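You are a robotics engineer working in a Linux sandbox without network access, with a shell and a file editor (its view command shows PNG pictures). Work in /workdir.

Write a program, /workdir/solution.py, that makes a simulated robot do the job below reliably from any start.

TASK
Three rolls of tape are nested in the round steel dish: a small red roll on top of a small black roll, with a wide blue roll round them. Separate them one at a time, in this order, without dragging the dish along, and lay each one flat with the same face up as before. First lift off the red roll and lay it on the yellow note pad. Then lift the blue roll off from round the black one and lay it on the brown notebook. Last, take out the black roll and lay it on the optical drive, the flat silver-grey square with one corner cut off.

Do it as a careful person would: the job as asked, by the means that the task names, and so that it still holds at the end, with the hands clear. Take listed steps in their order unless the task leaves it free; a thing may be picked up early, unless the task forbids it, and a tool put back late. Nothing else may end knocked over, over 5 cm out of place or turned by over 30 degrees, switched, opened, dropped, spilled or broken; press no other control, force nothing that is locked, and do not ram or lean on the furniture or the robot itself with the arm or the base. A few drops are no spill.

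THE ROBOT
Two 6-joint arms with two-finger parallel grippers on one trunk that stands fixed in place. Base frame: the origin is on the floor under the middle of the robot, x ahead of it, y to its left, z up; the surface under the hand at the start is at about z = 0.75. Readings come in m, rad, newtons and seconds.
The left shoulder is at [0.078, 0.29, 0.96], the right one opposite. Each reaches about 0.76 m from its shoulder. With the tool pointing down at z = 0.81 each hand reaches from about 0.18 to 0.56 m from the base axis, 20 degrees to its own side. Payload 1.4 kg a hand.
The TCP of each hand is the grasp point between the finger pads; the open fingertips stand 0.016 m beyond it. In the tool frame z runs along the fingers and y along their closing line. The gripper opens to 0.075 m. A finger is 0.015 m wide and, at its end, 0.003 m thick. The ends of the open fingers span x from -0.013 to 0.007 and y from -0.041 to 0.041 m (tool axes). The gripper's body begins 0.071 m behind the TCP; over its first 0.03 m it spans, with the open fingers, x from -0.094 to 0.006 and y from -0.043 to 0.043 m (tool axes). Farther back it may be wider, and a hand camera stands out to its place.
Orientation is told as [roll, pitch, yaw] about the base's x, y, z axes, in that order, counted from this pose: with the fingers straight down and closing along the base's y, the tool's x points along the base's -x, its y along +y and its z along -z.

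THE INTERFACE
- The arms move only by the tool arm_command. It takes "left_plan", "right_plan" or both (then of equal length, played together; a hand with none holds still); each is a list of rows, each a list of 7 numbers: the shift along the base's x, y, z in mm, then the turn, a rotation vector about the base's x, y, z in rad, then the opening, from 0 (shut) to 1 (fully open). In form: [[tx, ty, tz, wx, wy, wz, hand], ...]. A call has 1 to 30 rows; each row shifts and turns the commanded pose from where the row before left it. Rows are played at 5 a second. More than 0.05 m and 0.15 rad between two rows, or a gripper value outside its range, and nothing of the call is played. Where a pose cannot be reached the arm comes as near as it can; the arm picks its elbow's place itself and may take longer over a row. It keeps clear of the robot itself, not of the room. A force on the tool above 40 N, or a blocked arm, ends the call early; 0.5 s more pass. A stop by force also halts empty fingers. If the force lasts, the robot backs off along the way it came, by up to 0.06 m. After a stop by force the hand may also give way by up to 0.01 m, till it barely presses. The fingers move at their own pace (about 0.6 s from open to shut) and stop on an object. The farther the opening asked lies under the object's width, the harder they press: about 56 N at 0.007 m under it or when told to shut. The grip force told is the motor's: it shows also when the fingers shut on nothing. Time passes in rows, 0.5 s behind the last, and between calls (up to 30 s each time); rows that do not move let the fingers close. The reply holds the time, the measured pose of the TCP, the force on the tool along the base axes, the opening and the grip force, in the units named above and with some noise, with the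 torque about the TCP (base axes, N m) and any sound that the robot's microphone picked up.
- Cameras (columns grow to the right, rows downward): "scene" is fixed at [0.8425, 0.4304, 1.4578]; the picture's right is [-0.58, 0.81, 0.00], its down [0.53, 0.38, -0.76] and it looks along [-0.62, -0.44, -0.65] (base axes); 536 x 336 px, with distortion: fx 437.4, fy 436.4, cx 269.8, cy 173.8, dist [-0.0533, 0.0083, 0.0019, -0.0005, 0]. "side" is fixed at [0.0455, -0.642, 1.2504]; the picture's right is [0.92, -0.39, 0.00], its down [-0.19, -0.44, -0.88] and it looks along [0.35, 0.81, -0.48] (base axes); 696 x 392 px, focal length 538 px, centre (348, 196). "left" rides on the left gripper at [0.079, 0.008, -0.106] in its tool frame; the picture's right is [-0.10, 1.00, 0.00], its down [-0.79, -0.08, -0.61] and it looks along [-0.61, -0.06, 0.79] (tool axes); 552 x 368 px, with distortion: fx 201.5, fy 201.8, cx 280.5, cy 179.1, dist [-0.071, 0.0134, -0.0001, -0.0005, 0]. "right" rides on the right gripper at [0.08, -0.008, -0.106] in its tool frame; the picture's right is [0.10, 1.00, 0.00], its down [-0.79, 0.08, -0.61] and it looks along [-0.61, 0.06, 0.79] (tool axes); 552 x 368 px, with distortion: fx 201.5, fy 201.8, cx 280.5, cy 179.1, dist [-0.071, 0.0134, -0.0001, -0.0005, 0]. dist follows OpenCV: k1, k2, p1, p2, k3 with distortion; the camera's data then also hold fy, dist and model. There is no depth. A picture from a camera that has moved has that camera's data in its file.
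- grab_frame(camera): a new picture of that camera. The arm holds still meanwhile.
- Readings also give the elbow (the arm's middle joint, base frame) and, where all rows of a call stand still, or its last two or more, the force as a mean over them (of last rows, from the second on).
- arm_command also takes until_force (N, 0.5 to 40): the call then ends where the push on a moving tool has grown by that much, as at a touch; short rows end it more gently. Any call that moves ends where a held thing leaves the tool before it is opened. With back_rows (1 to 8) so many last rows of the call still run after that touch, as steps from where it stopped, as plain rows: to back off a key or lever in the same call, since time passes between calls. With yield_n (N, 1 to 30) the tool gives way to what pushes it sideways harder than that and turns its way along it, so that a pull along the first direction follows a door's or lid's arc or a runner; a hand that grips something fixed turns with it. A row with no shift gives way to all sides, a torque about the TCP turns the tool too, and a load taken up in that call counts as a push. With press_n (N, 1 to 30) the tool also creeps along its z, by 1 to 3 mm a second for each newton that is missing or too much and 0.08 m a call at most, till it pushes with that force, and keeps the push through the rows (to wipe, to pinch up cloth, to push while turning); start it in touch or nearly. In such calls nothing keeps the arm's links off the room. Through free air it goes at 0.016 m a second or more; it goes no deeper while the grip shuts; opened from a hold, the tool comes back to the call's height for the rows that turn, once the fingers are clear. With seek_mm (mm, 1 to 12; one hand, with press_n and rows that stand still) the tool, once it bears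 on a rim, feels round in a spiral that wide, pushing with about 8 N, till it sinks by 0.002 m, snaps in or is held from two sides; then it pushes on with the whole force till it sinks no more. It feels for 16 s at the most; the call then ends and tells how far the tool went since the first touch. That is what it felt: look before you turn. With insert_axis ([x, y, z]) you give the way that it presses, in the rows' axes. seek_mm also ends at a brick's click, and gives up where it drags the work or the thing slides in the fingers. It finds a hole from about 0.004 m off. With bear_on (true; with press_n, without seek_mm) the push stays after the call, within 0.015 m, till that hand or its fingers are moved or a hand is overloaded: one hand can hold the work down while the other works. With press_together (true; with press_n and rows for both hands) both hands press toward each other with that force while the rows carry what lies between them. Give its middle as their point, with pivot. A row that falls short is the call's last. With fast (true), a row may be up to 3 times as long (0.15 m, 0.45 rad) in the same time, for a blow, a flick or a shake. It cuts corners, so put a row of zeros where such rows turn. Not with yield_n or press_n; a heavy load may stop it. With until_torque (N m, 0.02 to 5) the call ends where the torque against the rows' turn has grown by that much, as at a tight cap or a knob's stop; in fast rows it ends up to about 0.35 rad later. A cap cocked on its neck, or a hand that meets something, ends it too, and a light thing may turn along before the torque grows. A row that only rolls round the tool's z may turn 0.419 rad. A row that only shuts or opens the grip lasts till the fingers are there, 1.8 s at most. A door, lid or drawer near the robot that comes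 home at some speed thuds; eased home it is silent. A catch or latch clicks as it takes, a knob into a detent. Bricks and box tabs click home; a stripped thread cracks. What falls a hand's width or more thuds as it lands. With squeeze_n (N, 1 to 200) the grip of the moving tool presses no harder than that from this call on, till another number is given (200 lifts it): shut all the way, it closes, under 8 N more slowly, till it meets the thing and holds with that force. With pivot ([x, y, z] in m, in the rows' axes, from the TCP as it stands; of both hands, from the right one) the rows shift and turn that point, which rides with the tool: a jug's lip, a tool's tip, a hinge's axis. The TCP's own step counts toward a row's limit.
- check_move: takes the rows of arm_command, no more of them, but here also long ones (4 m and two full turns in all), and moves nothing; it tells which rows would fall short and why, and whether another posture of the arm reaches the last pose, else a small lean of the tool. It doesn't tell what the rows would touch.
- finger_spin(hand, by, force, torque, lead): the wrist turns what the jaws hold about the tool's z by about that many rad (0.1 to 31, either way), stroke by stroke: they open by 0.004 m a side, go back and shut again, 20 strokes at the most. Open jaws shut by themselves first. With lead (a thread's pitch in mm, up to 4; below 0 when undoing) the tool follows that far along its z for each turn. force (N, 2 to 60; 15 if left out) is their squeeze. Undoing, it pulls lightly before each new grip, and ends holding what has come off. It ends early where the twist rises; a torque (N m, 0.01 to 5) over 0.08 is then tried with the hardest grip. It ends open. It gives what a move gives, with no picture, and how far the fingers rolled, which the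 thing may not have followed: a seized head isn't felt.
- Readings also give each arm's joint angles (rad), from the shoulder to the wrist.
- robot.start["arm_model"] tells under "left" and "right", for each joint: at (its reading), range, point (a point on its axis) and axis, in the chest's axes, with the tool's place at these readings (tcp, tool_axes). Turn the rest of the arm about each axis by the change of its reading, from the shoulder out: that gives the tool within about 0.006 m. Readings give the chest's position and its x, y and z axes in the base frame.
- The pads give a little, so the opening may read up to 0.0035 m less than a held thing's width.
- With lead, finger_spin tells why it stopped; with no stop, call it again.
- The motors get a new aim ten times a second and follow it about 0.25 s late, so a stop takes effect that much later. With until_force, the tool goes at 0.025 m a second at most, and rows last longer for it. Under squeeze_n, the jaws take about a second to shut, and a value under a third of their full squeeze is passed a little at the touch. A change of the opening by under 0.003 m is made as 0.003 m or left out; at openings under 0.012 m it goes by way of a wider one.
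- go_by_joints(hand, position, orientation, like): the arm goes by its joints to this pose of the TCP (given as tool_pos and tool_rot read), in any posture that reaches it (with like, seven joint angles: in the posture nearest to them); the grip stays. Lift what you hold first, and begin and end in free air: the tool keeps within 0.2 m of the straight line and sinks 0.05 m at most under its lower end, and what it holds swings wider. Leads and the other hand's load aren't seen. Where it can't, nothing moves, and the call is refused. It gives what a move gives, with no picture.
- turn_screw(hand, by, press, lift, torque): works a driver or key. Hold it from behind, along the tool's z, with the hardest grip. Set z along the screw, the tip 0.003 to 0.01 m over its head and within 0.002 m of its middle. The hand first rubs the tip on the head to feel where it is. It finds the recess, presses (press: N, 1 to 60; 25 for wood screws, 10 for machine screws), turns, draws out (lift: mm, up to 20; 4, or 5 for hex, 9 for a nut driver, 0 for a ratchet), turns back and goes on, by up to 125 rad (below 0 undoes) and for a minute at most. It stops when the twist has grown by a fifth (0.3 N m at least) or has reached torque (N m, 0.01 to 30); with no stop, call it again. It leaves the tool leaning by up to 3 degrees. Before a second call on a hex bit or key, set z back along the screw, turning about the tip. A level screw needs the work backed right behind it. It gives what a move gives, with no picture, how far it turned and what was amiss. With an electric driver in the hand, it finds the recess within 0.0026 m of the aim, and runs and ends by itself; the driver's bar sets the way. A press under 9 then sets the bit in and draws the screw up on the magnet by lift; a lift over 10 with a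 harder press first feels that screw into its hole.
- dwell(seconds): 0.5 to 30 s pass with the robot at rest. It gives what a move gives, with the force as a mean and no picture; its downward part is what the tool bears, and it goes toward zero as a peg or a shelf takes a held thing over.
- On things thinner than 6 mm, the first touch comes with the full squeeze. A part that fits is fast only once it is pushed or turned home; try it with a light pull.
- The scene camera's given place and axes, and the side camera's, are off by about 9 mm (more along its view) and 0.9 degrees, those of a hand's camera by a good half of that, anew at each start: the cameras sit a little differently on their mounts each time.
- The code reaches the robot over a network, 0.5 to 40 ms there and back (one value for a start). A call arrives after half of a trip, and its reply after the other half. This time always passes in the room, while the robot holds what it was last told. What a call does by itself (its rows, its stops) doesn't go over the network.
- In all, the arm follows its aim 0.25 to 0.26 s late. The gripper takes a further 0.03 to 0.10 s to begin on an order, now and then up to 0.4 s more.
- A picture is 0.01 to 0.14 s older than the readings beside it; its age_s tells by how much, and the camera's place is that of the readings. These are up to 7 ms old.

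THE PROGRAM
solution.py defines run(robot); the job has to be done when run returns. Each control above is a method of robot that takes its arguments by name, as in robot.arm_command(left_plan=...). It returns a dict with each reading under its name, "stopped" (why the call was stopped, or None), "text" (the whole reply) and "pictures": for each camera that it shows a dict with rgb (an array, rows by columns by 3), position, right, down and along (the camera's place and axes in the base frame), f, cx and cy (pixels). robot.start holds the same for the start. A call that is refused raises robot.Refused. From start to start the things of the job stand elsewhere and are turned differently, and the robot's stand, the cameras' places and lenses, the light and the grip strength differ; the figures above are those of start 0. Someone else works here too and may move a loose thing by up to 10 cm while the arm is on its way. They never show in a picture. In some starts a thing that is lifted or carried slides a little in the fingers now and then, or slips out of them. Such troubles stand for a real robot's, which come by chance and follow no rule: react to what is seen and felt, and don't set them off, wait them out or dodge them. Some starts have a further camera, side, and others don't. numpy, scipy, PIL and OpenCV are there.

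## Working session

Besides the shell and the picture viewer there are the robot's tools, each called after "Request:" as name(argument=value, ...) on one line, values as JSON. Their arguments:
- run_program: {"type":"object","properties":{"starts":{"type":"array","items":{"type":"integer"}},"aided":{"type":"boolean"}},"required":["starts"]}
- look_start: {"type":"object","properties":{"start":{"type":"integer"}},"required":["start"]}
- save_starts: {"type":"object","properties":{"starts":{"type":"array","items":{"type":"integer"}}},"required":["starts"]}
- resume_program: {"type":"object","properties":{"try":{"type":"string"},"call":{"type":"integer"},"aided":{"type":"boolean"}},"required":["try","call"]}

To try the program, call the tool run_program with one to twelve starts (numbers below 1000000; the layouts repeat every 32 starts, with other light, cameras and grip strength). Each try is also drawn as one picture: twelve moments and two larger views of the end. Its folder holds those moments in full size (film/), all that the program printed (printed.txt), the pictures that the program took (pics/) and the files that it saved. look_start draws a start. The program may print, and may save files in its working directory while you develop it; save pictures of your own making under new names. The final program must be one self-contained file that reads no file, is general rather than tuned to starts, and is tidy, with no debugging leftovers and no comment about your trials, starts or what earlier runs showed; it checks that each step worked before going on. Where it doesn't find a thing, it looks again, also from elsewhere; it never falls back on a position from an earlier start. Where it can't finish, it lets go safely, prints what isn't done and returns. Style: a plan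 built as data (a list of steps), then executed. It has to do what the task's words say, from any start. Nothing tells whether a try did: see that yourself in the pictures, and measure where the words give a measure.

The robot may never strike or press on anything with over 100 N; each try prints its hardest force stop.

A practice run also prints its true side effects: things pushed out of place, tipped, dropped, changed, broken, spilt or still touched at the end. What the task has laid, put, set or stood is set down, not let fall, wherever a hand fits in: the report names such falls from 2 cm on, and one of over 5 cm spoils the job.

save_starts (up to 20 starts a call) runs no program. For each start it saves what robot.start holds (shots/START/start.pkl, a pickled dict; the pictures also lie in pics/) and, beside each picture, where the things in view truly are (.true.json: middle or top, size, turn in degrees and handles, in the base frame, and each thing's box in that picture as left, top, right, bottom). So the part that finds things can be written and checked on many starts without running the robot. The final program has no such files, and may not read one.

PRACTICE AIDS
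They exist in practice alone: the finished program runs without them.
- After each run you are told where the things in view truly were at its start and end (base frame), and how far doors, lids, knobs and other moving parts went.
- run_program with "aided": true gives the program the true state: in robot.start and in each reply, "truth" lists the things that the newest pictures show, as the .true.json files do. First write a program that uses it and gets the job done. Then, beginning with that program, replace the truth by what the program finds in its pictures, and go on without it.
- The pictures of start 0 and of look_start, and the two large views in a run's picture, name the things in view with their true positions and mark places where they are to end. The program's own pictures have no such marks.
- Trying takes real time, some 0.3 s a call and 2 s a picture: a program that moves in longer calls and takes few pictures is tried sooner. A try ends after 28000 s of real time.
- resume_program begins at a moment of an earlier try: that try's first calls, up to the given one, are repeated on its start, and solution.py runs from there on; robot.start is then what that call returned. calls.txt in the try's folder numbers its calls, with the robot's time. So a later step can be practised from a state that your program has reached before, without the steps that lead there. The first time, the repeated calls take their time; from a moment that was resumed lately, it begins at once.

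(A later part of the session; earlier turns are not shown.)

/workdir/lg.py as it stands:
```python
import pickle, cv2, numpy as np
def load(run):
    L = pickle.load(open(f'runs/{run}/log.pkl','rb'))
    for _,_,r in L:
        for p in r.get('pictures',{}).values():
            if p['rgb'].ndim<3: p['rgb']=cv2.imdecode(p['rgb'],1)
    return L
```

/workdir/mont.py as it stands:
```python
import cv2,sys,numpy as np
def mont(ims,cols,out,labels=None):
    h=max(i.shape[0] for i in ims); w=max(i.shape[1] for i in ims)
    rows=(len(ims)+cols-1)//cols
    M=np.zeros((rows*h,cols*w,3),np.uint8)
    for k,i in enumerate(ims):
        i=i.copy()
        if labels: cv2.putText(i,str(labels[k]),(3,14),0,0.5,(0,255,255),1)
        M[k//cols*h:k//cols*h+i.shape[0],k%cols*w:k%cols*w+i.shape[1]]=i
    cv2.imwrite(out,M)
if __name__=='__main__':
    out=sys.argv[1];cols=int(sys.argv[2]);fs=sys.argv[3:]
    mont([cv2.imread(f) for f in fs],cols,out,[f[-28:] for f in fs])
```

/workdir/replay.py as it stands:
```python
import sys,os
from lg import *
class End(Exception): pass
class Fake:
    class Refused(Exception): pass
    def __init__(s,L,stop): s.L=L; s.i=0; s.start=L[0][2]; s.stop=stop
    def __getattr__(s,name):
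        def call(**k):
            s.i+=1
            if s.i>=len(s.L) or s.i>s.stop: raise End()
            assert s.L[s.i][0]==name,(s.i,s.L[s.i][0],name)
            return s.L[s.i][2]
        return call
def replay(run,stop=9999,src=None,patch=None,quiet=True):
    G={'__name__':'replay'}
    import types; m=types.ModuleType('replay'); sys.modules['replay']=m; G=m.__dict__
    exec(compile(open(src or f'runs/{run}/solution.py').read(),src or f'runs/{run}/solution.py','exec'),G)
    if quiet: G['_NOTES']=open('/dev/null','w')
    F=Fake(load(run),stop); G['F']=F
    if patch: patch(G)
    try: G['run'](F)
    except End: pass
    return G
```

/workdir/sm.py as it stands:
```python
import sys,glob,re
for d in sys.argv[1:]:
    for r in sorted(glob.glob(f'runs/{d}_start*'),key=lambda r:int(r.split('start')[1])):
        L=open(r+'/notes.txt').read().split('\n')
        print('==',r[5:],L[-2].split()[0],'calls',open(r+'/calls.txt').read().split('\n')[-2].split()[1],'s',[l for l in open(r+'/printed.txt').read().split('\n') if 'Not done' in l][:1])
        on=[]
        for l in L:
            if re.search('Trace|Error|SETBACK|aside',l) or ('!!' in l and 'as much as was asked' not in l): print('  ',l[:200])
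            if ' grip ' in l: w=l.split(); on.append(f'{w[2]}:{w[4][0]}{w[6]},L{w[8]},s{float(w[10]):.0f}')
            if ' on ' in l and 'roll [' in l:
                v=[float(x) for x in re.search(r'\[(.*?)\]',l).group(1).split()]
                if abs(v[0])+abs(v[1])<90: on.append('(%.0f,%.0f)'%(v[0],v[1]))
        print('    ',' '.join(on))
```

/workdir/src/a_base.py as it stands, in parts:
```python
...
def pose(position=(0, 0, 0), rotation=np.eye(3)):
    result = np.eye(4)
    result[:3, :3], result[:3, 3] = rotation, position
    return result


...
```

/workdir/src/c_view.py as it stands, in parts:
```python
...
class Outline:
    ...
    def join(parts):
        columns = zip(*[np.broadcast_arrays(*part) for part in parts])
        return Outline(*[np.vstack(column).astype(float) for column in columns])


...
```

Request:
run_program(starts=[25,26,27,28,29,30,31,104,140,205,333,456])

```text
start 25: the program ran to its end; ended at 175 s after 138 calls; force stops 0; side effects: none; picture: runs/022_start25/film.png
truly, at the start (base frame, m): insulating tape middle [0.4, -0.23, 0.792], turned -90.0 degrees; sticky notes middle [0.5, -0.428, 0.755], turned 143.0 degrees; masking tape middle [0.4, -0.23, 0.776], turned -90.0 degrees; brown notebook middle [0.554, -0.236, 0.753], turned 166.0 degrees; insulating tape middle [0.4, -0.23, 0.773], turned -90.0 degrees; optical drive middle [0.479, 0.091, 0.756], turned -166.0 degrees; steel parts dish middle [0.4, -0.23, 0.771], turned -90.0 degrees; brown notebook cover middle [0.553, -0.236, 0.758], turned to -0.0 degrees (shut 0.0, open 180.0); green notebook cover middle [0.739, -0.386, 0.757], turned to -0.0 degrees (shut 0.0, open 180.0); green notebook middle [0.739, -0.385, 0.753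], turned -94.0 degrees
truly, at the end (base frame, m): insulating tape middle [0.502, -0.43, 0.769], turned -119.0 degrees; sticky notes middle [0.5, -0.428, 0.755], turned 143.0 degrees; masking tape middle [0.556, -0.238, 0.771], turned -96.0 degrees; brown notebook middle [0.554, -0.236, 0.753], turned 166.0 degrees; insulating tape middle [0.481, 0.093, 0.772], turned -59.0 degrees; optical drive middle [0.479, 0.091, 0.756], turned -166.0 degrees
truly, parts that move: brown notebook cover turns from 0 (shut) to 180 (open) degrees: -0 at the start, -0 to -0 on the way, -0 at the end; green notebook cover turns from 0 (shut) to 180 (open) degrees: -0 at the start, -0 to -0 on the way, -0 at the end

start 26: the program ran to its end; ended at 234 s after 153 calls; force stops 0; side effects: none; picture: runs/022_start26/film.png
truly, at the start (base frame, m): insulating tape middle [0.4, -0.164, 0.792], turned -90.0 degrees; sticky notes middle [0.428, -0.346, 0.755], turned -36.0 degrees; masking tape middle [0.4, -0.164, 0.776], turned -90.0 degrees; brown notebook middle [0.568, -0.231, 0.753], turned 11.0 degrees; insulating tape middle [0.4, -0.164, 0.773], turned -90.0 degrees; optical drive middle [0.457, 0.17, 0.756], turned -92.0 degrees; steel parts dish middle [0.4, -0.164, 0.771], turned -90.0 degrees; brown notebook cover middle [0.568, -0.231, 0.758], turned to -0.0 degrees (shut 0.0, open 180.0); green notebook cover middle [0.739, -0.336, 0.757], turned to -0.0 degrees (shut 0.0, open 180.0); green notebook middle [0.739, -0.335, 0.753], turned -94.0 degrees
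truly, at the end (base frame, m): insulating tape middle [0.43, -0.35, 0.769], turned -119.0 degrees; sticky notes middle [0.428, -0.346, 0.755], turned -36.0 degrees; masking tape middle [0.569, -0.234, 0.771], turned -101.0 degrees; brown notebook middle [0.568, -0.231, 0.753], turned 11.0 degrees; insulating tape middle [0.459, 0.169, 0.772], turned -54.0 degrees; optical drive middle [0.457, 0.17, 0.756], turned -92.0 degrees
truly, parts that move: brown notebook cover turns from 0 (shut) to 180 (open) degrees: -0 at the start, -0 to -0 on the way, -0 at the end; green notebook cover turns from 0 (shut) to 180 (open) degrees: -0 at the start, -0 to -0 on the way, -0 at the end

start 27: the program ran to its end; ended at 181 s after 146 calls; force stops 0; side effects: none; picture: runs/022_start27/film.png
truly, at the start (base frame, m): insulating tape middle [0.35, -0.15, 0.792], turned -90.0 degrees; sticky notes middle [0.369, -0.291, 0.755], turned -26.0 degrees; masking tape middle [0.35, -0.15, 0.776], turned -90.0 degrees; brown notebook middle [0.539, -0.035, 0.753], turned -178.0 degrees; insulating tape middle [0.35, -0.15, 0.773], turned -90.0 degrees; optical drive middle [0.365, 0.038, 0.756], turned 1.0 degrees; steel parts dish middle [0.35, -0.15, 0.771], turned -90.0 degrees; brown notebook cover middle [0.538, -0.035, 0.758], turned to -0.0 degrees (shut 0.0, open 180.0)
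truly, at the end (base frame, m): insulating tape middle [0.369, -0.291, 0.769], turned -115.0 degrees; sticky notes middle [0.369, -0.291, 0.755], turned -26.0 degrees; masking tape middle [0.541, -0.036, 0.771], turned -114.0 degrees; brown notebook middle [0.539, -0.035, 0.753], turned -178.0 degrees; insulating tape middle [0.367, 0.042, 0.772], turned -68.0 degrees; optical drive middle [0.365, 0.038, 0.756], turned 1.0 degrees
truly, parts that move: brown notebook cover turns from 0 (shut) to 180 (open) degrees: -0 at the start, -0 to -0 on the way, -0 at the end; green notebook cover turns from 0 (shut) to 180 (open) degrees: -0 at the start, -0 to -0 on the way, -0 at the end

start 28: the program ran to its end; ended at 217 s after 156 calls; force stops 0; side effects: none; picture: runs/022_start28/film.png
truly, at the start (base frame, m): insulating tape middle [0.4, -0.133, 0.792], turned -90.0 degrees; sticky notes middle [0.441, -0.389, 0.755], turned -73.0 degrees; masking tape middle [0.4, -0.133, 0.776], turned -90.0 degrees; brown notebook middle [0.599, -0.113, 0.753], turned 123.0 degrees; insulating tape middle [0.4, -0.133, 0.773], turned -90.0 degrees; optical drive middle [0.584, 0.123, 0.756], turned -97.0 degrees; steel parts dish middle [0.4, -0.133, 0.771], turned -90.0 degrees; brown notebook cover middle [0.599, -0.113, 0.758], turned to -0.0 degrees (shut 0.0, open 180.0)
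truly, at the end (base frame, m): insulating tape middle [0.443, -0.39, 0.769], turned -130.0 degrees; sticky notes middle [0.441, -0.389, 0.755], turned -73.0 degrees; masking tape middle [0.6, -0.115, 0.771], turned -110.0 degrees; brown notebook middle [0.599, -0.113, 0.753], turned 123.0 degrees; insulating tape middle [0.586, 0.123, 0.772], turned -57.0 degrees; optical drive middle [0.584, 0.123, 0.756], turned -97.0 degrees
truly, parts that move: brown notebook cover turns from 0 (shut) to 180 (open) degrees: -0 at the start, -0 to -0 on the way, -0 at the end; green notebook cover turns from 0 (shut) to 180 (open) degrees: -0 at the start, -0 to -0 on the way, -0 at the end; laptop lid turns from 0 (shut) to 130 (open) degrees: -0 at the start, -0 to -0 on the way, -0 at the end; memory clip on the battery side slides from 0 (shut) to 4 (open) mm: 0 at the start, 0 to 0 on the way, 0 at the end

start 29: the program ran to its end; ended at 247 s after 170 calls; force stops 0; side effects: none; picture: runs/022_start29/film.png
truly, at the start (base frame, m): insulating tape middle [0.45, 0.118, 0.792], turned -90.0 degrees; sticky notes middle [0.595, -0.108, 0.755], turned 94.0 degrees; masking tape middle [0.45, 0.118, 0.776], turned -90.0 degrees; brown notebook middle [0.634, 0.103, 0.753], turned 76.0 degrees; insulating tape middle [0.45, 0.118, 0.773], turned -90.0 degrees; optical drive middle [0.429, 0.384, 0.756], turned -152.0 degrees; steel parts dish middle [0.45, 0.118, 0.771], turned -90.0 degrees; brown notebook cover middle [0.634, 0.103, 0.758], turned to -0.0 degrees (shut 0.0, open 180.0)
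truly, at the end (base frame, m): insulating tape middle [0.582, -0.111, 0.769], turned -87.0 degrees; sticky notes middle [0.595, -0.108, 0.755], turned 94.0 degrees; masking tape middle [0.636, 0.106, 0.771], turned -110.0 degrees; brown notebook middle [0.634, 0.103, 0.753], turned 76.0 degrees; insulating tape middle [0.43, 0.386, 0.772], turned -60.0 degrees; optical drive middle [0.429, 0.384, 0.756], turned -152.0 degrees
truly, parts that move: brown notebook cover turns from 0 (shut) to 180 (open) degrees: -0 at the start, -0 to -0 on the way, -0 at the end; green notebook cover turns from 0 (shut) to 180 (open) degrees: -0 at the start, -0 to -0 on the way, -0 at the end; laptop lid turns from 0 (shut) to 130 (open) degrees: -0 at the start, -0 to -0 on the way, -0 at the end; battery lock slider slides from 0 (shut) to 6 (open) mm: 0 at the start, 0 to 0 on the way, 0 at the end
Setback in 'lay the red roll on the yellow note pad': the fingers do not get down beside the red roll

start 30: the program ran to its end; ended at 213 s after 161 calls; force stops 0; side effects: none; picture: runs/022_start30/film.png
truly, at the start (base frame, m): insulating tape middle [0.45, -0.175, 0.792], turned -90.0 degrees; sticky notes middle [0.475, -0.428, 0.755], turned -103.0 degrees; masking tape middle [0.45, -0.175, 0.776], turned -90.0 degrees; brown notebook middle [0.625, -0.144, 0.753], turned 110.0 degrees; insulating tape middle [0.45, -0.175, 0.773], turned -90.0 degrees; optical drive middle [0.503, 0.081, 0.756], turned -139.0 degrees; steel parts dish middle [0.45, -0.175, 0.771], turned -90.0 degrees; brown notebook cover middle [0.625, -0.144, 0.758], turned to -0.0 degrees (shut 0.0, open 180.0)
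truly, at the end (base frame, m): insulating tape middle [0.475, -0.43, 0.769], turned -124.0 degrees; sticky notes middle [0.475, -0.428, 0.755], turned -103.0 degrees; masking tape middle [0.623, -0.144, 0.771], turned -88.0 degrees; brown notebook middle [0.625, -0.144, 0.753], turned 110.0 degrees; insulating tape middle [0.505, 0.084, 0.772], turned -67.0 degrees; optical drive middle [0.503, 0.081, 0.756], turned -139.0 degrees
truly, parts that move: brown notebook cover turns from 0 (shut) to 180 (open) degrees: -0 at the start, -0 to -0 on the way, -0 at the end; green notebook cover turns from 0 (shut) to 180 (open) degrees: -0 at the start, -0 to -0 on the way, -0 at the end
Setback in 'lay the black roll on the optical drive': the right arm stopped: stopped in row 6 (right hand): the held thing left the tool; the commanded pose is now the measured one

start 31: the program ran to its end; ended at 166 s after 132 calls; force stops 0; side effects: none; picture: runs/022_start31/film.png
truly, at the start (base frame, m): insulating tape middle [0.35, -0.126, 0.792], turned -90.0 degrees; sticky notes middle [0.523, -0.264, 0.755], turned 102.0 degrees; masking tape middle [0.35, -0.126, 0.776], turned -90.0 degrees; brown notebook middle [0.527, -0.111, 0.753], turned 67.0 degrees; insulating tape middle [0.35, -0.126, 0.773], turned -90.0 degrees; optical drive middle [0.443, 0.067, 0.756], turned 84.0 degrees; steel parts dish middle [0.35, -0.126, 0.771], turned -90.0 degrees; brown notebook cover middle [0.527, -0.111, 0.758], turned to -0.0 degrees (shut 0.0, open 180.0); green notebook cover middle [0.689, -0.386, 0.757], turned to -0.0 degrees (shut 0.0, open 180.0); green notebook middle [0.689, -0.385, 0.753], turned -94.0 degrees; usb charger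 middle [0.704, -0.138, 0.764], turned 124.0 degrees
truly, at the end (base frame, m): insulating tape middle [0.527, -0.263, 0.769], turned -116.0 degrees; sticky notes middle [0.523, -0.264, 0.755], turned 102.0 degrees; masking tape middle [0.529, -0.111, 0.771], turned -98.0 degrees; brown notebook middle [0.527, -0.111, 0.753], turned 67.0 degrees; insulating tape middle [0.443, 0.067, 0.772], turned -76.0 degrees; optical drive middle [0.443, 0.067, 0.756], turned 84.0 degrees
truly, parts that move: brown notebook cover turns from 0 (shut) to 180 (open) degrees: -0 at the start, -0 to -0 on the way, -0 at the end; green notebook cover turns from 0 (shut) to 180 (open) degrees: -0 at the start, -0 to -0 on the way, -0 at the end

start 104: the program ran to its end; ended at 219 s after 155 calls; force stops 0; side effects: none; picture: runs/022_start104/film.png
truly, at the start (base frame, m): insulating tape middle [0.47, -0.04, 0.792], turned -90.0 degrees; sticky notes middle [0.407, -0.195, 0.755], turned 91.0 degrees; masking tape middle [0.47, -0.04, 0.776], turned -90.0 degrees; brown notebook middle [0.64, -0.04, 0.753], turned 0.0 degrees; insulating tape middle [0.47, -0.04, 0.773], turned -90.0 degrees; optical drive middle [0.481, 0.262, 0.756], turned -154.0 degrees; steel parts dish middle [0.47, -0.04, 0.771], turned -90.0 degrees; brown notebook cover middle [0.64, -0.04, 0.758], turned to -0.0 degrees (shut 0.0, open 180.0)
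truly, at the end (base frame, m): insulating tape middle [0.402, -0.195, 0.769], turned -106.0 degrees; sticky notes middle [0.407, -0.195, 0.755], turned 91.0 degrees; masking tape middle [0.631, -0.045, 0.771], turned -94.0 degrees; brown notebook middle [0.64, -0.04, 0.753], turned 0.0 degrees; insulating tape middle [0.484, 0.261, 0.772], turned -53.0 degrees; optical drive middle [0.481, 0.262, 0.756], turned -154.0 degrees
truly, parts that move: brown notebook cover turns from 0 (shut) to 180 (open) degrees: -0 at the start, -0 to -0 on the way, -0 at the end; green notebook cover turns from 0 (shut) to 180 (open) degrees: -0 at the start, -0 to -0 on the way, -0 at the end; laptop lid turns from 0 (shut) to 130 (open) degrees: -0 at the start, -0 to -0 on the way, -0 at the end; battery lock slider slides from 0 (shut) to 6 (open) mm: 0 at the start, 0 to 0 on the way, 0 at the end

start 140: the program ran to its end; ended at 235 s after 156 calls; force stops 0; side effects: none; picture: runs/022_start140/film.png
truly, at the start (base frame, m): insulating tape middle [0.511, -0.09, 0.792], turned -90.0 degrees; sticky notes middle [0.483, -0.318, 0.755], turned 80.0 degrees; masking tape middle [0.511, -0.09, 0.776], turned -90.0 degrees; brown notebook middle [0.681, -0.09, 0.753], turned 0.0 degrees; insulating tape middle [0.511, -0.09, 0.773], turned -90.0 degrees; optical drive middle [0.643, 0.116, 0.756], turned 36.0 degrees; steel parts dish middle [0.511, -0.09, 0.771], turned -90.0 degrees; brown notebook cover middle [0.681, -0.09, 0.758], turned to -0.0 degrees (shut 0.0, open 180.0)
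truly, at the end (base frame, m): insulating tape middle [0.48, -0.318, 0.769], turned -118.0 degrees; sticky notes middle [0.483, -0.318, 0.755], turned 80.0 degrees; masking tape middle [0.682, -0.091, 0.771], turned -122.0 degrees; brown notebook middle [0.681, -0.09, 0.753], turned 0.0 degrees; insulating tape middle [0.645, 0.115, 0.772], turned -63.0 degrees; optical drive middle [0.643, 0.116, 0.756], turned 36.0 degrees
truly, parts that move: brown notebook cover turns from 0 (shut) to 180 (open) degrees: -0 at the start, -0 to -0 on the way, -0 at the end; green notebook cover turns from 0 (shut) to 180 (open) degrees: -0 at the start, -0 to -0 on the way, -0 at the end

start 205: the program ran to its end; ended at 215 s after 146 calls; force stops 0; side effects: none; picture: runs/022_start205/film.png
truly, at the start (base frame, m): insulating tape middle [0.45, -0.144, 0.792], turned -90.0 degrees; sticky notes middle [0.447, -0.376, 0.755], turned -123.0 degrees; masking tape middle [0.45, -0.144, 0.776], turned -90.0 degrees; brown notebook middle [0.649, -0.126, 0.753], turned -128.0 degrees; insulating tape middle [0.45, -0.144, 0.773], turned -90.0 degrees; optical drive middle [0.553, 0.148, 0.756], turned -63.0 degrees; steel parts dish middle [0.45, -0.144, 0.771], turned -90.0 degrees; brown notebook cover middle [0.649, -0.127, 0.758], turned to -0.0 degrees (shut 0.0, open 180.0)
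truly, at the end (base frame, m): insulating tape middle [0.445, -0.376, 0.769], turned -123.0 degrees; sticky notes middle [0.447, -0.376, 0.755], turned -123.0 degrees; masking tape middle [0.648, -0.124, 0.771], turned -84.0 degrees; brown notebook middle [0.649, -0.126, 0.753], turned -128.0 degrees; insulating tape middle [0.559, 0.149, 0.772], turned -59.0 degrees; optical drive middle [0.553, 0.148, 0.756], turned -63.0 degrees
truly, parts that move: brown notebook cover turns from 0 (shut) to 180 (open) degrees: -0 at the start, -0 to -0 on the way, -0 at the end; green notebook cover turns from 0 (shut) to 180 (open) degrees: -0 at the start, -0 to -0 on the way, -0 at the end; laptop lid turns from 0 (shut) to 130 (open) degrees: -0 at the start, -0 to -0 on the way, -0 at the end

start 333: the program ran to its end; ended at 226 s after 155 calls; force stops 0; side effects: none; picture: runs/022_start333/film.png
truly, at the start (base frame, m): insulating tape middle [0.45, -0.144, 0.792], turned -90.0 degrees; sticky notes middle [0.447, -0.376, 0.755], turned -123.0 degrees; masking tape middle [0.45, -0.144, 0.776], turned -90.0 degrees; brown notebook middle [0.649, -0.126, 0.753], turned -128.0 degrees; insulating tape middle [0.45, -0.144, 0.773], turned -90.0 degrees; optical drive middle [0.553, 0.148, 0.756], turned -63.0 degrees; steel parts dish middle [0.45, -0.144, 0.771], turned -90.0 degrees; brown notebook cover middle [0.649, -0.127, 0.758], turned to -0.0 degrees (shut 0.0, open 180.0)
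truly, at the end (base frame, m): insulating tape middle [0.445, -0.376, 0.769], turned -123.0 degrees; sticky notes middle [0.447, -0.376, 0.755], turned -123.0 degrees; masking tape middle [0.649, -0.124, 0.771], turned -83.0 degrees; brown notebook middle [0.649, -0.126, 0.753], turned -128.0 degrees; insulating tape middle [0.559, 0.149, 0.772], turned -61.0 degrees; optical drive middle [0.553, 0.148, 0.756], turned -63.0 degrees
truly, parts that move: brown notebook cover turns from 0 (shut) to 180 (open) degrees: -0 at the start, -0 to -0 on the way, -0 at the end; green notebook cover turns from 0 (shut) to 180 (open) degrees: -0 at the start, -0 to -0 on the way, -0 at the end

start 456: the program ran to its end; ended at 237 s after 162 calls; force stops 0; side effects: none; picture: runs/022_start456/film.png
truly, at the start (base frame, m): insulating tape middle [0.47, -0.04, 0.792], turned -90.0 degrees; sticky notes middle [0.407, -0.195, 0.755], turned 91.0 degrees; masking tape middle [0.47, -0.04, 0.776], turned -90.0 degrees; brown notebook middle [0.64, -0.04, 0.753], turned 0.0 degrees; insulating tape middle [0.47, -0.04, 0.773], turned -90.0 degrees; optical drive middle [0.481, 0.262, 0.756], turned -154.0 degrees; steel parts dish middle [0.47, -0.04, 0.771], turned -90.0 degrees; brown notebook cover middle [0.64, -0.04, 0.758], turned to -0.0 degrees (shut 0.0, open 180.0)
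truly, at the end (base frame, m): insulating tape middle [0.409, -0.194, 0.769], turned -106.0 degrees; sticky notes middle [0.407, -0.195, 0.755], turned 91.0 degrees; masking tape middle [0.635, -0.043, 0.771], turned -58.0 degrees; brown notebook middle [0.64, -0.04, 0.753], turned 0.0 degrees; insulating tape middle [0.484, 0.261, 0.772], turned -56.0 degrees; optical drive middle [0.481, 0.262, 0.756], turned -154.0 degrees
truly, parts that move: brown notebook cover turns from 0 (shut) to 180 (open) degrees: -0 at the start, -0 to -0 on the way, -0 at the end; green notebook cover turns from 0 (shut) to 180 (open) degrees: -0 at the start, -0 to -0 on the way, -0 at the end; laptop lid turns from 0 (shut) to 130 (open) degrees: -0 at the start, -0 to -0 on the way, -0 at the end; battery lock slider slides from 0 (shut) to 6 (open) mm: 0 at the start, 0 to 0 on the way, 0 at the end
```

```bash
cd /workdir && python3 sm.py 022; grep -vE "see |  at " runs/022_start29/notes.txt | head -42 | cut -c1-140; grep -vE "see |  at " runs/022_start104/notes.txt | awk '$1>85 && $1<120'| cut -c1-140
```

```text
== 022_start25 136 calls 174.8 s []
     red:r0,L15,s0 (-1,-3) blue:r-1,L15,s0 (-3,1) black:r0,L30,s0 (-1,2) (-3,0) (-1,-3)
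== 022_start26 151 calls 234.3 s []
     red:r0,L15,s0 (-2,-4) blue:r-1,L15,s0 (1,-2) black:l0,L25,s0 black:l0,L30,s0 (0,-0) (1,-2) (-2,-3)
== 022_start27 144 calls 181.0 s []
     red:r0,L15,s0 (1,0) blue:r-1,L15,s0 (-3,2) black:r0,L15,s0 (1,2) (-3,2) (1,0)
== 022_start28 154 calls 217.1 s []
     red:r0,L15,s0 (1,-2) blue:r-1,L20,s0 (-3,-0) black:l0,L25,s0 black:l0,L25,s0 (-1,1) (-3,-0) (-0,-2)
== 022_start29 167 calls 247.3 s []
   24 SETBACK the fingers do not get down beside the red roll
     red:r0,L30,s0 red:r0,L35,s-30 (-10,-1) blue:l-1,L35,s0 blue:l-1,L30,s0 (5,-3) black:l0,L15,s0 (-1,-3) (2,-2) (-15,3)
== 022_start30 159 calls 212.9 s []
   110    !! 144.6 ['stopped in row 6 (right hand): the held thing left the tool; the commanded pose is now the measured one']
   110 SETBACK the right arm stopped: stopped in row 6 (right hand): the held thing left the tool; the commanded pose is now the measured one
     red:r0,L15,s0 (-1,-1) blue:r-1,L30,s0 (1,2) black:r0,L30,s0 black:r0,L30,s0 (-1,-1) (1,1) (-0,-1)
== 022_start31 130 calls 165.7 s []
     red:r0,L15,s0 (3,0) blue:r1,L15,s0 (0,-2) black:r0,L20,s0 (1,-0) (0,-2) (4,1)
== 022_start104 153 calls 219.1 s []
     red:r0,L15,s0 (-6,1) blue:r-1,L40,s0 (-8,-4) black:l0,L20,s0 (-2,0) (-11,-4) (-5,1)
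== 022_start140 154 calls 234.9 s []
     red:r0,L15,s0 (0,4) blue:r-1,L45,s0 (1,0) black:l0,L35,s0 black:l0,L40,s0 (-0,-1) (-1,-1) (0,4)
== 022_start205 144 calls 215.1 s []
     red:r0,L15,s0 (-1,2) blue:r1,L35,s0 (-1,-2) black:l0,L35,s0 (1,3) (-0,0) (-0,2)
== 022_start333 153 calls 226.1 s []
     red:r0,L15,s0 (-0,1) blue:r1,L35,s0 (-2,-1) black:l0,L35,s0 (1,3) (-2,-1) (-2,1)
== 022_start456 160 calls 236.9 s []
     red:r0,L15,s0 (2,2) blue:r1,L40,s0 (-5,-3) black:l0,L20,s0 (-2,-0) (-6,-2) (2,1)
5 calib left 0.9676 [ 2.56 -2.85 -0.22 -5.78  1.67  3.32]
10 calib right 0.9692 [ 13.8    3.46 -12.15   0.83   1.85  -2.39]
15 on red roll [-125.3   235.32   42.  ]
15 grip red roll right side 0 lean 30 swing 0 depth 0.012 cost 7.325
23 miss [-0.03  1.26 -2.01]
24 down [-7.82 -1.15 -4.85]
24 SETBACK the fingers do not get down beside the red roll
31 on red roll [-128.    232.57   42.  ]
31 grip red roll right side 0 lean 35 swing -30 depth 0.012 cost 10.44
39 miss [-0.28  2.17 -2.43]
42 miss [ 0.51  1.7  -0.23]
43 down [ 1.94 -1.45  3.17]
45 down [ 1.4   0.26 -0.54]
47 shut 0.0588
48 held [-7.81 -0.01  3.13] [35.44  0.17] 0.0588
51 held [-7.64 -0.01  3.03] [35.46  0.26] 0.0588
51 seat [ 0.  0. 19.] 0
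53 held [-7.99 -0.06  3.27] [34.45  0.25] 0.0588
56 held [-7.72 -0.02  3.12] [35.14  0.11] 0.0588
61 held [-7.76 -0.01  3.12] [35.21  0.19] 0.0588
63 held [-7.44  0.01  3.02] [35.31  0.1 ] 0.0588
63 touch [ 2.47 -1.62  0.13]
69 on red roll [-10.33  -0.62  19.  ]
74 on blue roll [-27.9  180.42  31.  ]
74 grip blue roll left side -1 lean 35 swing 0 depth 0.015 cost 9.759
79 grip blue roll left side -1 lean 30 swing 0 depth 0.015 cost 7.114
84 miss [-0.89  1.3   0.19]
88 miss [-0.16  0.5   0.92]
89 down [-0.6  -1.13 -1.73]
94 down [1.13 0.44 1.01]
96 shut 0.0184
97 held [ -3.65 -46.35  -0.21] [29.97 -0.02] 0.0184
100 held [ -3.4  -46.22  -0.42] [29.85 -0.14] 0.0184
100 seat [-0.77  3.93 25.  ] 2.124
102 held [ -3.42 -46.18  -0.3 ] [30.03 -0.1 ] 0.0184
107 held [ -3.93 -46.59  -0.04] [29.81 -0.22] 0.0184
111 held [ -3.36 -46.14  -0.62] [29.87  0.01] 0.0184
113 held [ -3.36 -46.13  -0.54] [29.89 -0.08] 0.0184
113 touch [ 2.96 -0.87  0.48]
119 on blue roll [ 5.46 -3.03 25.  ]
124 on black roll [104.54 240.99  20.  ]
124 grip black roll left side 0 lean 15 swing 0 depth 0.014 cost 2.168
86 held [ -3.81 -46.09   1.26] [40.31 -0.02] 0.0183
86 seat [-7.27 -3.34 25.  ] 3.392
88 held [ -2.99 -45.36   1.11] [40.58  0.02] 0.0183
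93 held [ -3.85 -46.04   1.22] [40.38  0.08] 0.0182
98 held [ -3.55 -45.81   1.42] [40.67 -0.02] 0.0182
100 held [ -3.71 -45.9    1.45] [40.64 -0.04] 0.0182
100 touch [-0.02 -1.76 -0.07]
106 on blue roll [-7.54 -4.3  25.  ]
112 on black roll [141.48 265.25  20.  ]
112 grip black roll left side 0 lean 20 swing 0 depth 0.014 cost 3.661
118 miss [1.94 1.3  0.64]
119 down [-0.91  0.19 -0.39]
```

```bash
cd /workdir && grep -E "^(5[0-9]|6[0-9]) " runs/022_start29/notes.txt | cut -c1-150; python3 - <<'E'
from lg import *
L=load('022_start29')
for i in range(56,70):
    n,k,r=L[i]
    if n=='arm_command':
        rows=np.array(next(iter(k.values()))); print(i,len(rows),rows[:,:3].sum(0).round(1),rows[-1,6].round(2),r['right_tool_pos'],r['right_tool_rot'],r['right_width'],r['right_force'])
    else: print(i,n)
E
python3 mont.py v/m.png 2 runs/022_start29/ov/{061_yellow,063_yellow,063_red,069_red}.jpg
```

```text
51   see red roll [0.87 0.66 0.9 ]
51 held [-7.64 -0.01  3.03] [35.46  0.26] 0.0588
51   see black roll [0.33 0.97 0.67]
51     at [0.448, 0.106, 0.783] tilt 0 err None r lift 1.9 skew [ 1.89 -2.32] sd [2.6 0.6 0.9] elbow 1.05
51   see blue roll [0.41 0.93 0.94]
51     at [0.447, 0.105, 0.789] tilt 0 err None r lift 1.6 skew [ 2.   -2.77] sd [1.9 0.3 0.5] elbow 1.05
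51   see steel dish [0.44 0.88 0.37]
51     at [0.447, 0.103, 0.792] tilt 0 err None r lift 1.7 skew [ 1.84 -2.75] sd [2.1 0.4 0.6] elbow 1.05
51   see yellow note pad [1.   0.99 0.96]
51     at [0.599, -0.113, 0.76] tilt 0 err None r lift 3.6 skew [ 1.49 -2.88] sd [0.8 0.3 0.3] elbow 1.05
51   see brown notebook [0.55 0.95 0.68]
51     at [0.631, 0.096, 0.758] tilt 0 err None r lift 3.6 skew [ 1.46 -2.88] sd [1.3 0.3 0.4] elbow 1.05
51 seat [ 0.  0. 19.] 0
53   see red roll [0.87 0.68 0.84]
53 held [-7.99 -0.06  3.27] [34.45  0.25] 0.0588
53   see yellow note pad [0.82 0.99 0.92]
53     at [0.596, -0.112, 0.76] tilt 0 err None r lift 4.8 skew [ 1.34 -2.89] sd [0.5 0.4 0.4] elbow 1.18
56   see red roll [0.87 0.67 0.9 ]
56 held [-7.72 -0.02  3.12] [35.14  0.11] 0.0588
56   see yellow note pad [0.71 0.87 0.81]
56     at [0.586, -0.114, 0.76] tilt 0 err None r lift 5.4 skew [ 1.31 -2.85] sd [0.5 0.4 0.4] elbow 1.19
61   see red roll [0.87 0.66 0.9 ]
61 held [-7.76 -0.01  3.12] [35.21  0.19] 0.0588
61   see yellow note pad [0.64 0.88 0.87]
61     at [0.581, -0.112, 0.76] tilt 0 err None r lift 6.0 skew [ 1.24 -2.83] sd [0.5 0.4 0.5] elbow 1.32
63   see red roll [0.87 0.66 0.9 ]
63 held [-7.44  0.01  3.02] [35.31  0.1 ] 0.0588
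63   see yellow note pad [0.59 0.8  0.76]
63     at [0.579, -0.111, 0.76] tilt 0 err None r lift 6.1 skew [ 1.23 -2.81] sd [0.5 0.4 0.5] elbow 1.35
63 touch [ 2.47 -1.62  0.13]
69   see red roll [0.95 0.78 0.88]
69     at [0.584, -0.111, 0.779] tilt 0 err None r lift 5.1 skew [ 1.07 -2.33] sd [2.2 0.8 0.6] elbow 1.04
69   see black roll [1.   0.84 0.68]
69     at [0.441, 0.111, 0.783] tilt 0 err None r lift 3.8 skew [ 0.19 -2.48] sd [2.2 0.5 0.6] elbow 1.04
69   see blue roll [1.   0.87 0.96]
69     at [0.442, 0.111, 0.789] tilt 0 err None r lift 2.3 skew [ 0.45 -2.98] sd [1.5 0.3 0.3] elbow 1.04
69   see steel dish [1.   0.88 0.5 ]
69     at [0.442, 0.108, 0.792] tilt 0 err None r lift 2.0 skew [ 0.31 -3.02] sd [1.7 0.3 0.4] elbow 1.04
69   see yellow note pad [0.43 0.98 0.93]
69     at [0.594, -0.11, 0.76] tilt 0 err None r lift 0.7 skew [ 0.63 -2.92] sd [1.5 0.5 0.5] elbow 1.04
69 on red roll [-10.33  -0.62  19.  ]
56 grab_frame
57 4 [-12.3   0.9  -9.3] 0.0 [0.5778, -0.1181, 0.7783] [-0.002, -0.55, 0.33] 0.0588 [5.0, 1.7, -2.6]
58 3 [1.  1.5 5.4] 0.0 [0.5771, -0.1168, 0.78] [-0.003, -0.551, 0.337] 0.0588 [4.3, 0.4, -1.7]
59 4 [5.6 1.9 7.4] 0.0 [0.5799, -0.116, 0.7857] [-0.009, -0.564, 0.344] 0.0588 [2.2, 1.5, -2.6]
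60 5 [-10.6  -1.8 -21.5] 0.0 [0.5781, -0.1157, 0.783] [-0.002, -0.561, 0.337] 0.0588 [-0.6, 0.5, 1.1]
61 grab_frame
62 7 [ -6.   -0.1 -13.3] 0.0 [0.5755, -0.1155, 0.7761] [-0.004, -0.562, 0.337] 0.0588 [0.8, -0.4, 2.9]
63 grab_frame
64 3 [0. 0. 0.] 1.0 [0.5738, -0.1153, 0.7747] [-0.005, -0.558, 0.338] 0.075 [0.5, -0.7, 2.1]
65 dwell
66 8 [ 5.7  2.1 41. ] 1.0 [0.573, -0.1145, 0.7955] [0.0, -0.551, 0.332] 0.075 [1.4, -0.2, -2.4]
67 5 [ 0.6  0.2 39. ] 1.0 [0.5742, -0.1142, 0.8344] [0.0, -0.55, 0.333] 0.075 [0.3, -0.4, -2.3]
68 6 [-83.5   9.2  29.3] 1.0 [0.4932, -0.104, 0.8744] [-0.004, -0.209, 0.349] 0.075 [-2.6, -2.6, -1.4]
69 grab_frame
```

View /workdir/v/m.png

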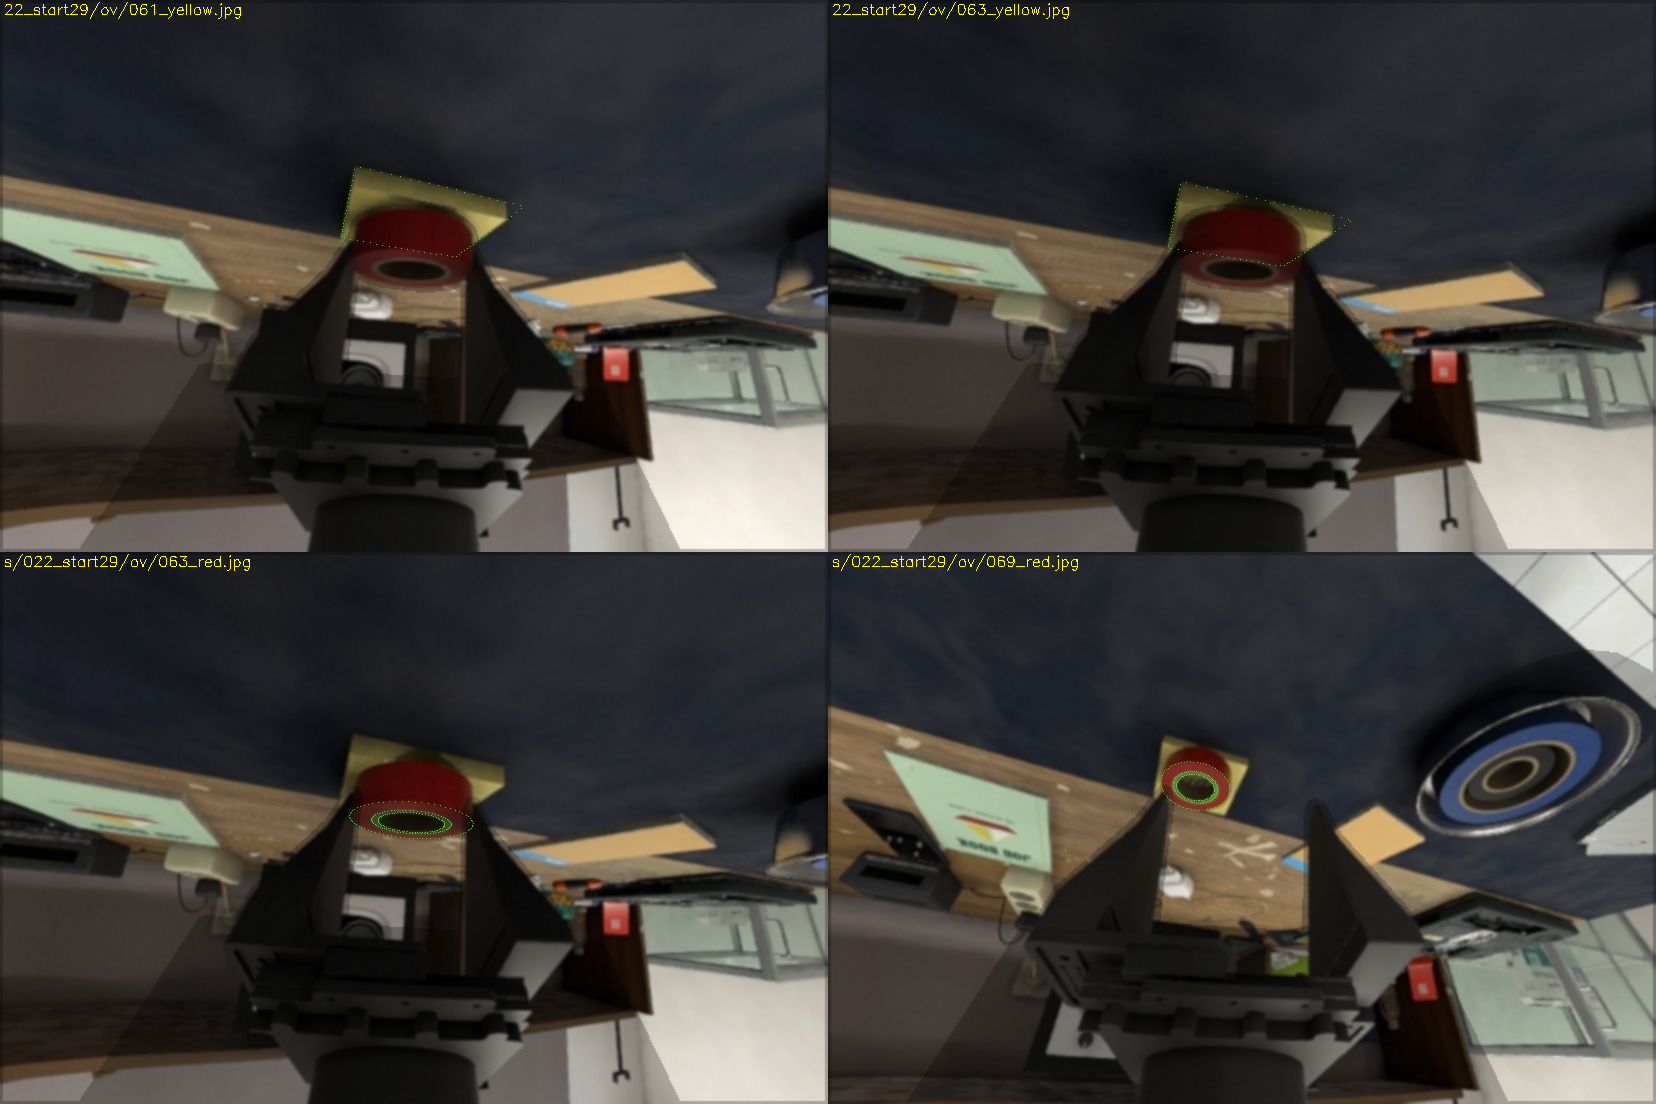

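```bash
cd /workdir && cat > t_pad.py <<'E'
from replay import *
import sys,io,contextlib
from dataclasses import replace
for run in sys.argv[1:]:
    out=[]
    def patch(G):
        nm=G['World'].near_match; last={}
        def m(self,hand,view,thing,seen,colours=0.3):
            r=nm(self,hand,view,thing,seen,colours)
            if thing is G['PAD']:
                o=thing.outline; res=[]
                cam=G['carry'](G['inverse'](self.poses[thing]),view.pose[:3,3])
                near=((cam-o.points)*o.outward).sum(1)>0
                low=replace(o,points=o.points-np.outer(near,[0,0,.010]))
                both=G['Outline'](*[np.vstack([getattr(o,k),getattr(low,k)[near]]) for k in('points','along','outward','mix')])
                for v in (low,both):
                    thing.__dict__['outline']=v; res.append(nm(self,hand,view,thing,seen,colours))
                thing.__dict__['outline']=o
                out.append('%3d el %2.0f '%(G['F'].i,np.degrees(np.arctan2(cam[2],np.hypot(*cam[:2]))))+' | '.join('None' if x is None else '%.2f %.2f %s'%(x.agreement,x.colours,((x.pose-self.poses[thing])[:3,3]*1000).round(0)) for x in [r]+res))
            return r
        G['World'].near_match=m
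    with contextlib.redirect_stdout(io.StringIO()): replay(run,72,patch=patch)
    print(run); print('\n'.join(out))
E
python3 t_pad.py 022_start29 022_start25 022_start104 022_start140 022_start31
```

```text
022_start29
 13 el 51 None | None | None
 15 el 39 0.91 0.99 [5. 5. 2.] | 0.83 0.98 [ 7.  4. -0.] | 0.76 0.99 [6. 5. 1.]
 29 el 46 0.99 0.98 [-1.  1.  1.] | 0.86 0.98 [ 0.  2. -1.] | 0.83 0.98 [-1.  1.  0.]
 31 el 37 0.99 0.98 [ 1. -1.  3.] | 0.95 0.97 [ 4. -2.  0.] | 0.85 0.98 [ 1. -1.  3.]
 51 el 32 0.99 0.96 [-0.  2. -2.] | 0.98 0.95 [ 1.  1. -3.] | 0.95 0.95 [ 0.  1. -3.]
 53 el 35 0.99 0.92 [-3.  0. -1.] | 0.99 0.92 [-2.  1. -2.] | 0.97 0.92 [-2.  1. -1.]
 56 el 30 0.87 0.81 [-10.  -1.  -1.] | 0.98 0.70 [ 0. -0. -1.] | 0.96 0.71 [ 0. -0. -1.]
 61 el 25 0.88 0.87 [-5.  2. -1.] | 0.83 0.55 [8. 4. 1.] | 0.63 0.87 [-5.  2. -1.]
 63 el 23 0.80 0.76 [-2.  0. -0.] | None | 0.59 0.76 [-2.  0. -0.]
 69 el 44 0.98 0.93 [ 0. -3.  2.] | 0.97 0.92 [ 1. -3.  2.] | 0.96 0.92 [ 1. -3.  2.]
 72 el 38 0.99 1.00 [0. 0. 0.] | 0.92 0.99 [1. 0. 1.] | 0.91 0.99 [1. 1. 0.]
022_start25
 13 el 53 0.99 0.97 [-7. -0.  1.] | 0.96 0.97 [-5.  0. -1.] | 0.91 0.97 [-6. -0.  0.]
 15 el 39 1.00 0.93 [0. 1. 0.] | 0.99 0.92 [ 1.  0. -0.] | 0.98 0.93 [1. 1. 0.]
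 32 el 39 0.99 0.95 [-1. -1.  0.] | 0.99 0.95 [-1. -2. -0.] | 0.99 0.95 [-1. -2.  0.]
 34 el 54 0.97 0.98 [ 4. -2.  0.] | 0.96 0.98 [ 5. -1. -1.] | 0.83 0.98 [ 4. -1. -0.]
 36 el 49 0.95 0.95 [ 0.  0. -0.] | 0.81 0.94 [ 1.  1. -0.] | 0.76 0.95 [ 0.  0. -0.]
 39 el 46 0.80 0.91 [1. 2. 0.] | 0.78 0.90 [ 1.  2. -0.] | 0.76 0.91 [ 1.  2. -0.]
 41 el 44 0.85 0.91 [-0.  1. -0.] | 0.71 0.91 [-0.  1. -0.] | 0.76 0.91 [-0.  1. -0.]
 47 el 63 0.97 0.99 [-1.  0. -0.] | 0.98 0.99 [ 0.  0. -1.] | 0.90 0.99 [-1.  0. -1.]
 50 el 50 0.86 0.97 [ 1.  1. -1.] | 0.91 0.96 [ 0. -0. -0.] | 0.68 0.96 [ 0.  0. -0.]
 52 el 38 0.86 0.97 [-6.  4. -3.] | 0.99 0.79 [ 1. -1. -0.] | 0.98 0.80 [ 1. -1. -0.]
022_start104
 13 el 57 0.68 1.00 [ 7. -7.  4.] | 0.94 1.00 [11. -6.  2.] | None
 36 el 54 0.99 0.99 [  3. -12.  -1.] | 0.73 0.91 [ 3. -8. -1.] | 0.62 0.91 [ 3. -8. -1.]
 38 el 53 1.00 0.98 [1. 5. 0.] | 1.00 0.97 [1. 5. 0.] | 0.99 0.97 [1. 5. 0.]
 40 el 48 0.95 0.98 [-5. -0. -1.] | 0.99 0.94 [ 0.  0. -1.] | 0.99 0.94 [ 0.  0. -0.]
 44 el 44 0.94 0.97 [-1.  0.  0.] | 1.00 0.90 [6. 1. 0.] | 0.95 0.90 [6. 1. 0.]
 46 el 42 0.88 0.97 [-2. -0. -0.] | 0.97 0.88 [ 5.  0. -0.] | 0.95 0.88 [ 5.  0. -0.]
 52 el 60 0.99 1.00 [ 2. -1. -1.] | 0.97 1.00 [ 2. -1. -1.] | 0.97 1.00 [ 2. -1. -1.]
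022_start140
 13 el 56 0.99 0.96 [ 2. -2.  1.] | 0.99 0.96 [ 3. -2.  1.] | 0.98 0.96 [ 3. -2.  1.]
 15 el 52 0.99 1.00 [-0. -0.  0.] | 1.00 1.00 [-0. -0.  0.] | 0.99 1.00 [-0. -0.  0.]
 35 el 42 0.99 0.94 [-1. -0.  1.] | 0.99 0.93 [-1. -1.  0.] | 0.97 0.93 [-1. -1.  0.]
 37 el 54 0.93 1.00 [-3.  0. -1.] | 0.99 0.94 [ 1. -1. -1.] | 0.98 0.95 [ 1. -1. -1.]
 39 el 50 0.93 1.00 [-1.  0. -0.] | 0.99 0.91 [ 4. -1. -0.] | 0.98 0.91 [ 4. -1. -0.]
 41 el 46 0.92 1.00 [-1.  0. -0.] | 0.99 0.88 [ 5. -1. -0.] | 0.98 0.88 [ 5. -1. -0.]
 43 el 44 0.91 0.99 [-0.  2. -0.] | 0.99 0.88 [ 6.  1. -0.] | 0.97 0.88 [6. 1. 0.]
 49 el 62 0.99 1.00 [0. 1. 0.] | 0.98 1.00 [ 1.  1. -0.] | 0.98 1.00 [ 0.  1. -0.]
022_start31
 13 el 52 0.88 0.71 [-0. 10. -5.] | 0.74 0.68 [ 0. 11. -4.] | 0.78 0.68 [ 0. 11. -4.]
 15 el 35 0.98 0.73 [-2.  1.  2.] | 0.94 0.72 [-1.  1.  1.] | 0.93 0.73 [-2.  1.  1.]
 29 el 38 0.98 0.71 [-0. -1. -2.] | 0.98 0.70 [ 0. -1. -2.] | 0.97 0.71 [ 0. -1. -2.]
 31 el 53 0.99 0.70 [-3.  2.  0.] | 0.99 0.70 [-3.  2.  0.] | 0.98 0.70 [-3.  2.  0.]
 33 el 47 0.99 0.70 [-0.  1. -0.] | 0.99 0.69 [ 0.  1. -0.] | 0.98 0.70 [-0.  1. -0.]
 36 el 44 0.99 0.70 [ 1. -1.  0.] | 0.99 0.69 [ 1. -1.  0.] | 0.98 0.70 [ 1. -1.  0.]
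 38 el 42 0.99 0.68 [-1. -1. -0.] | 0.99 0.68 [-0. -1. -0.] | 0.98 0.68 [-0. -1. -0.]
 44 el 61 0.98 0.78 [-1. -0.  1.] | 0.85 0.72 [2. 1. 1.] | 0.95 0.78 [-1. -0.  1.]
 47 el 51 0.95 0.75 [ 0. -0. -0.] | 0.98 0.74 [ 1. -1. -1.] | 0.95 0.75 [ 1. -1. -1.]
 49 el 36 0.65 0.64 [-7. -5. -3.] | 0.87 0.67 [-7. -8. -1.] | 0.65 0.69 [-7. -9. -1.]
```

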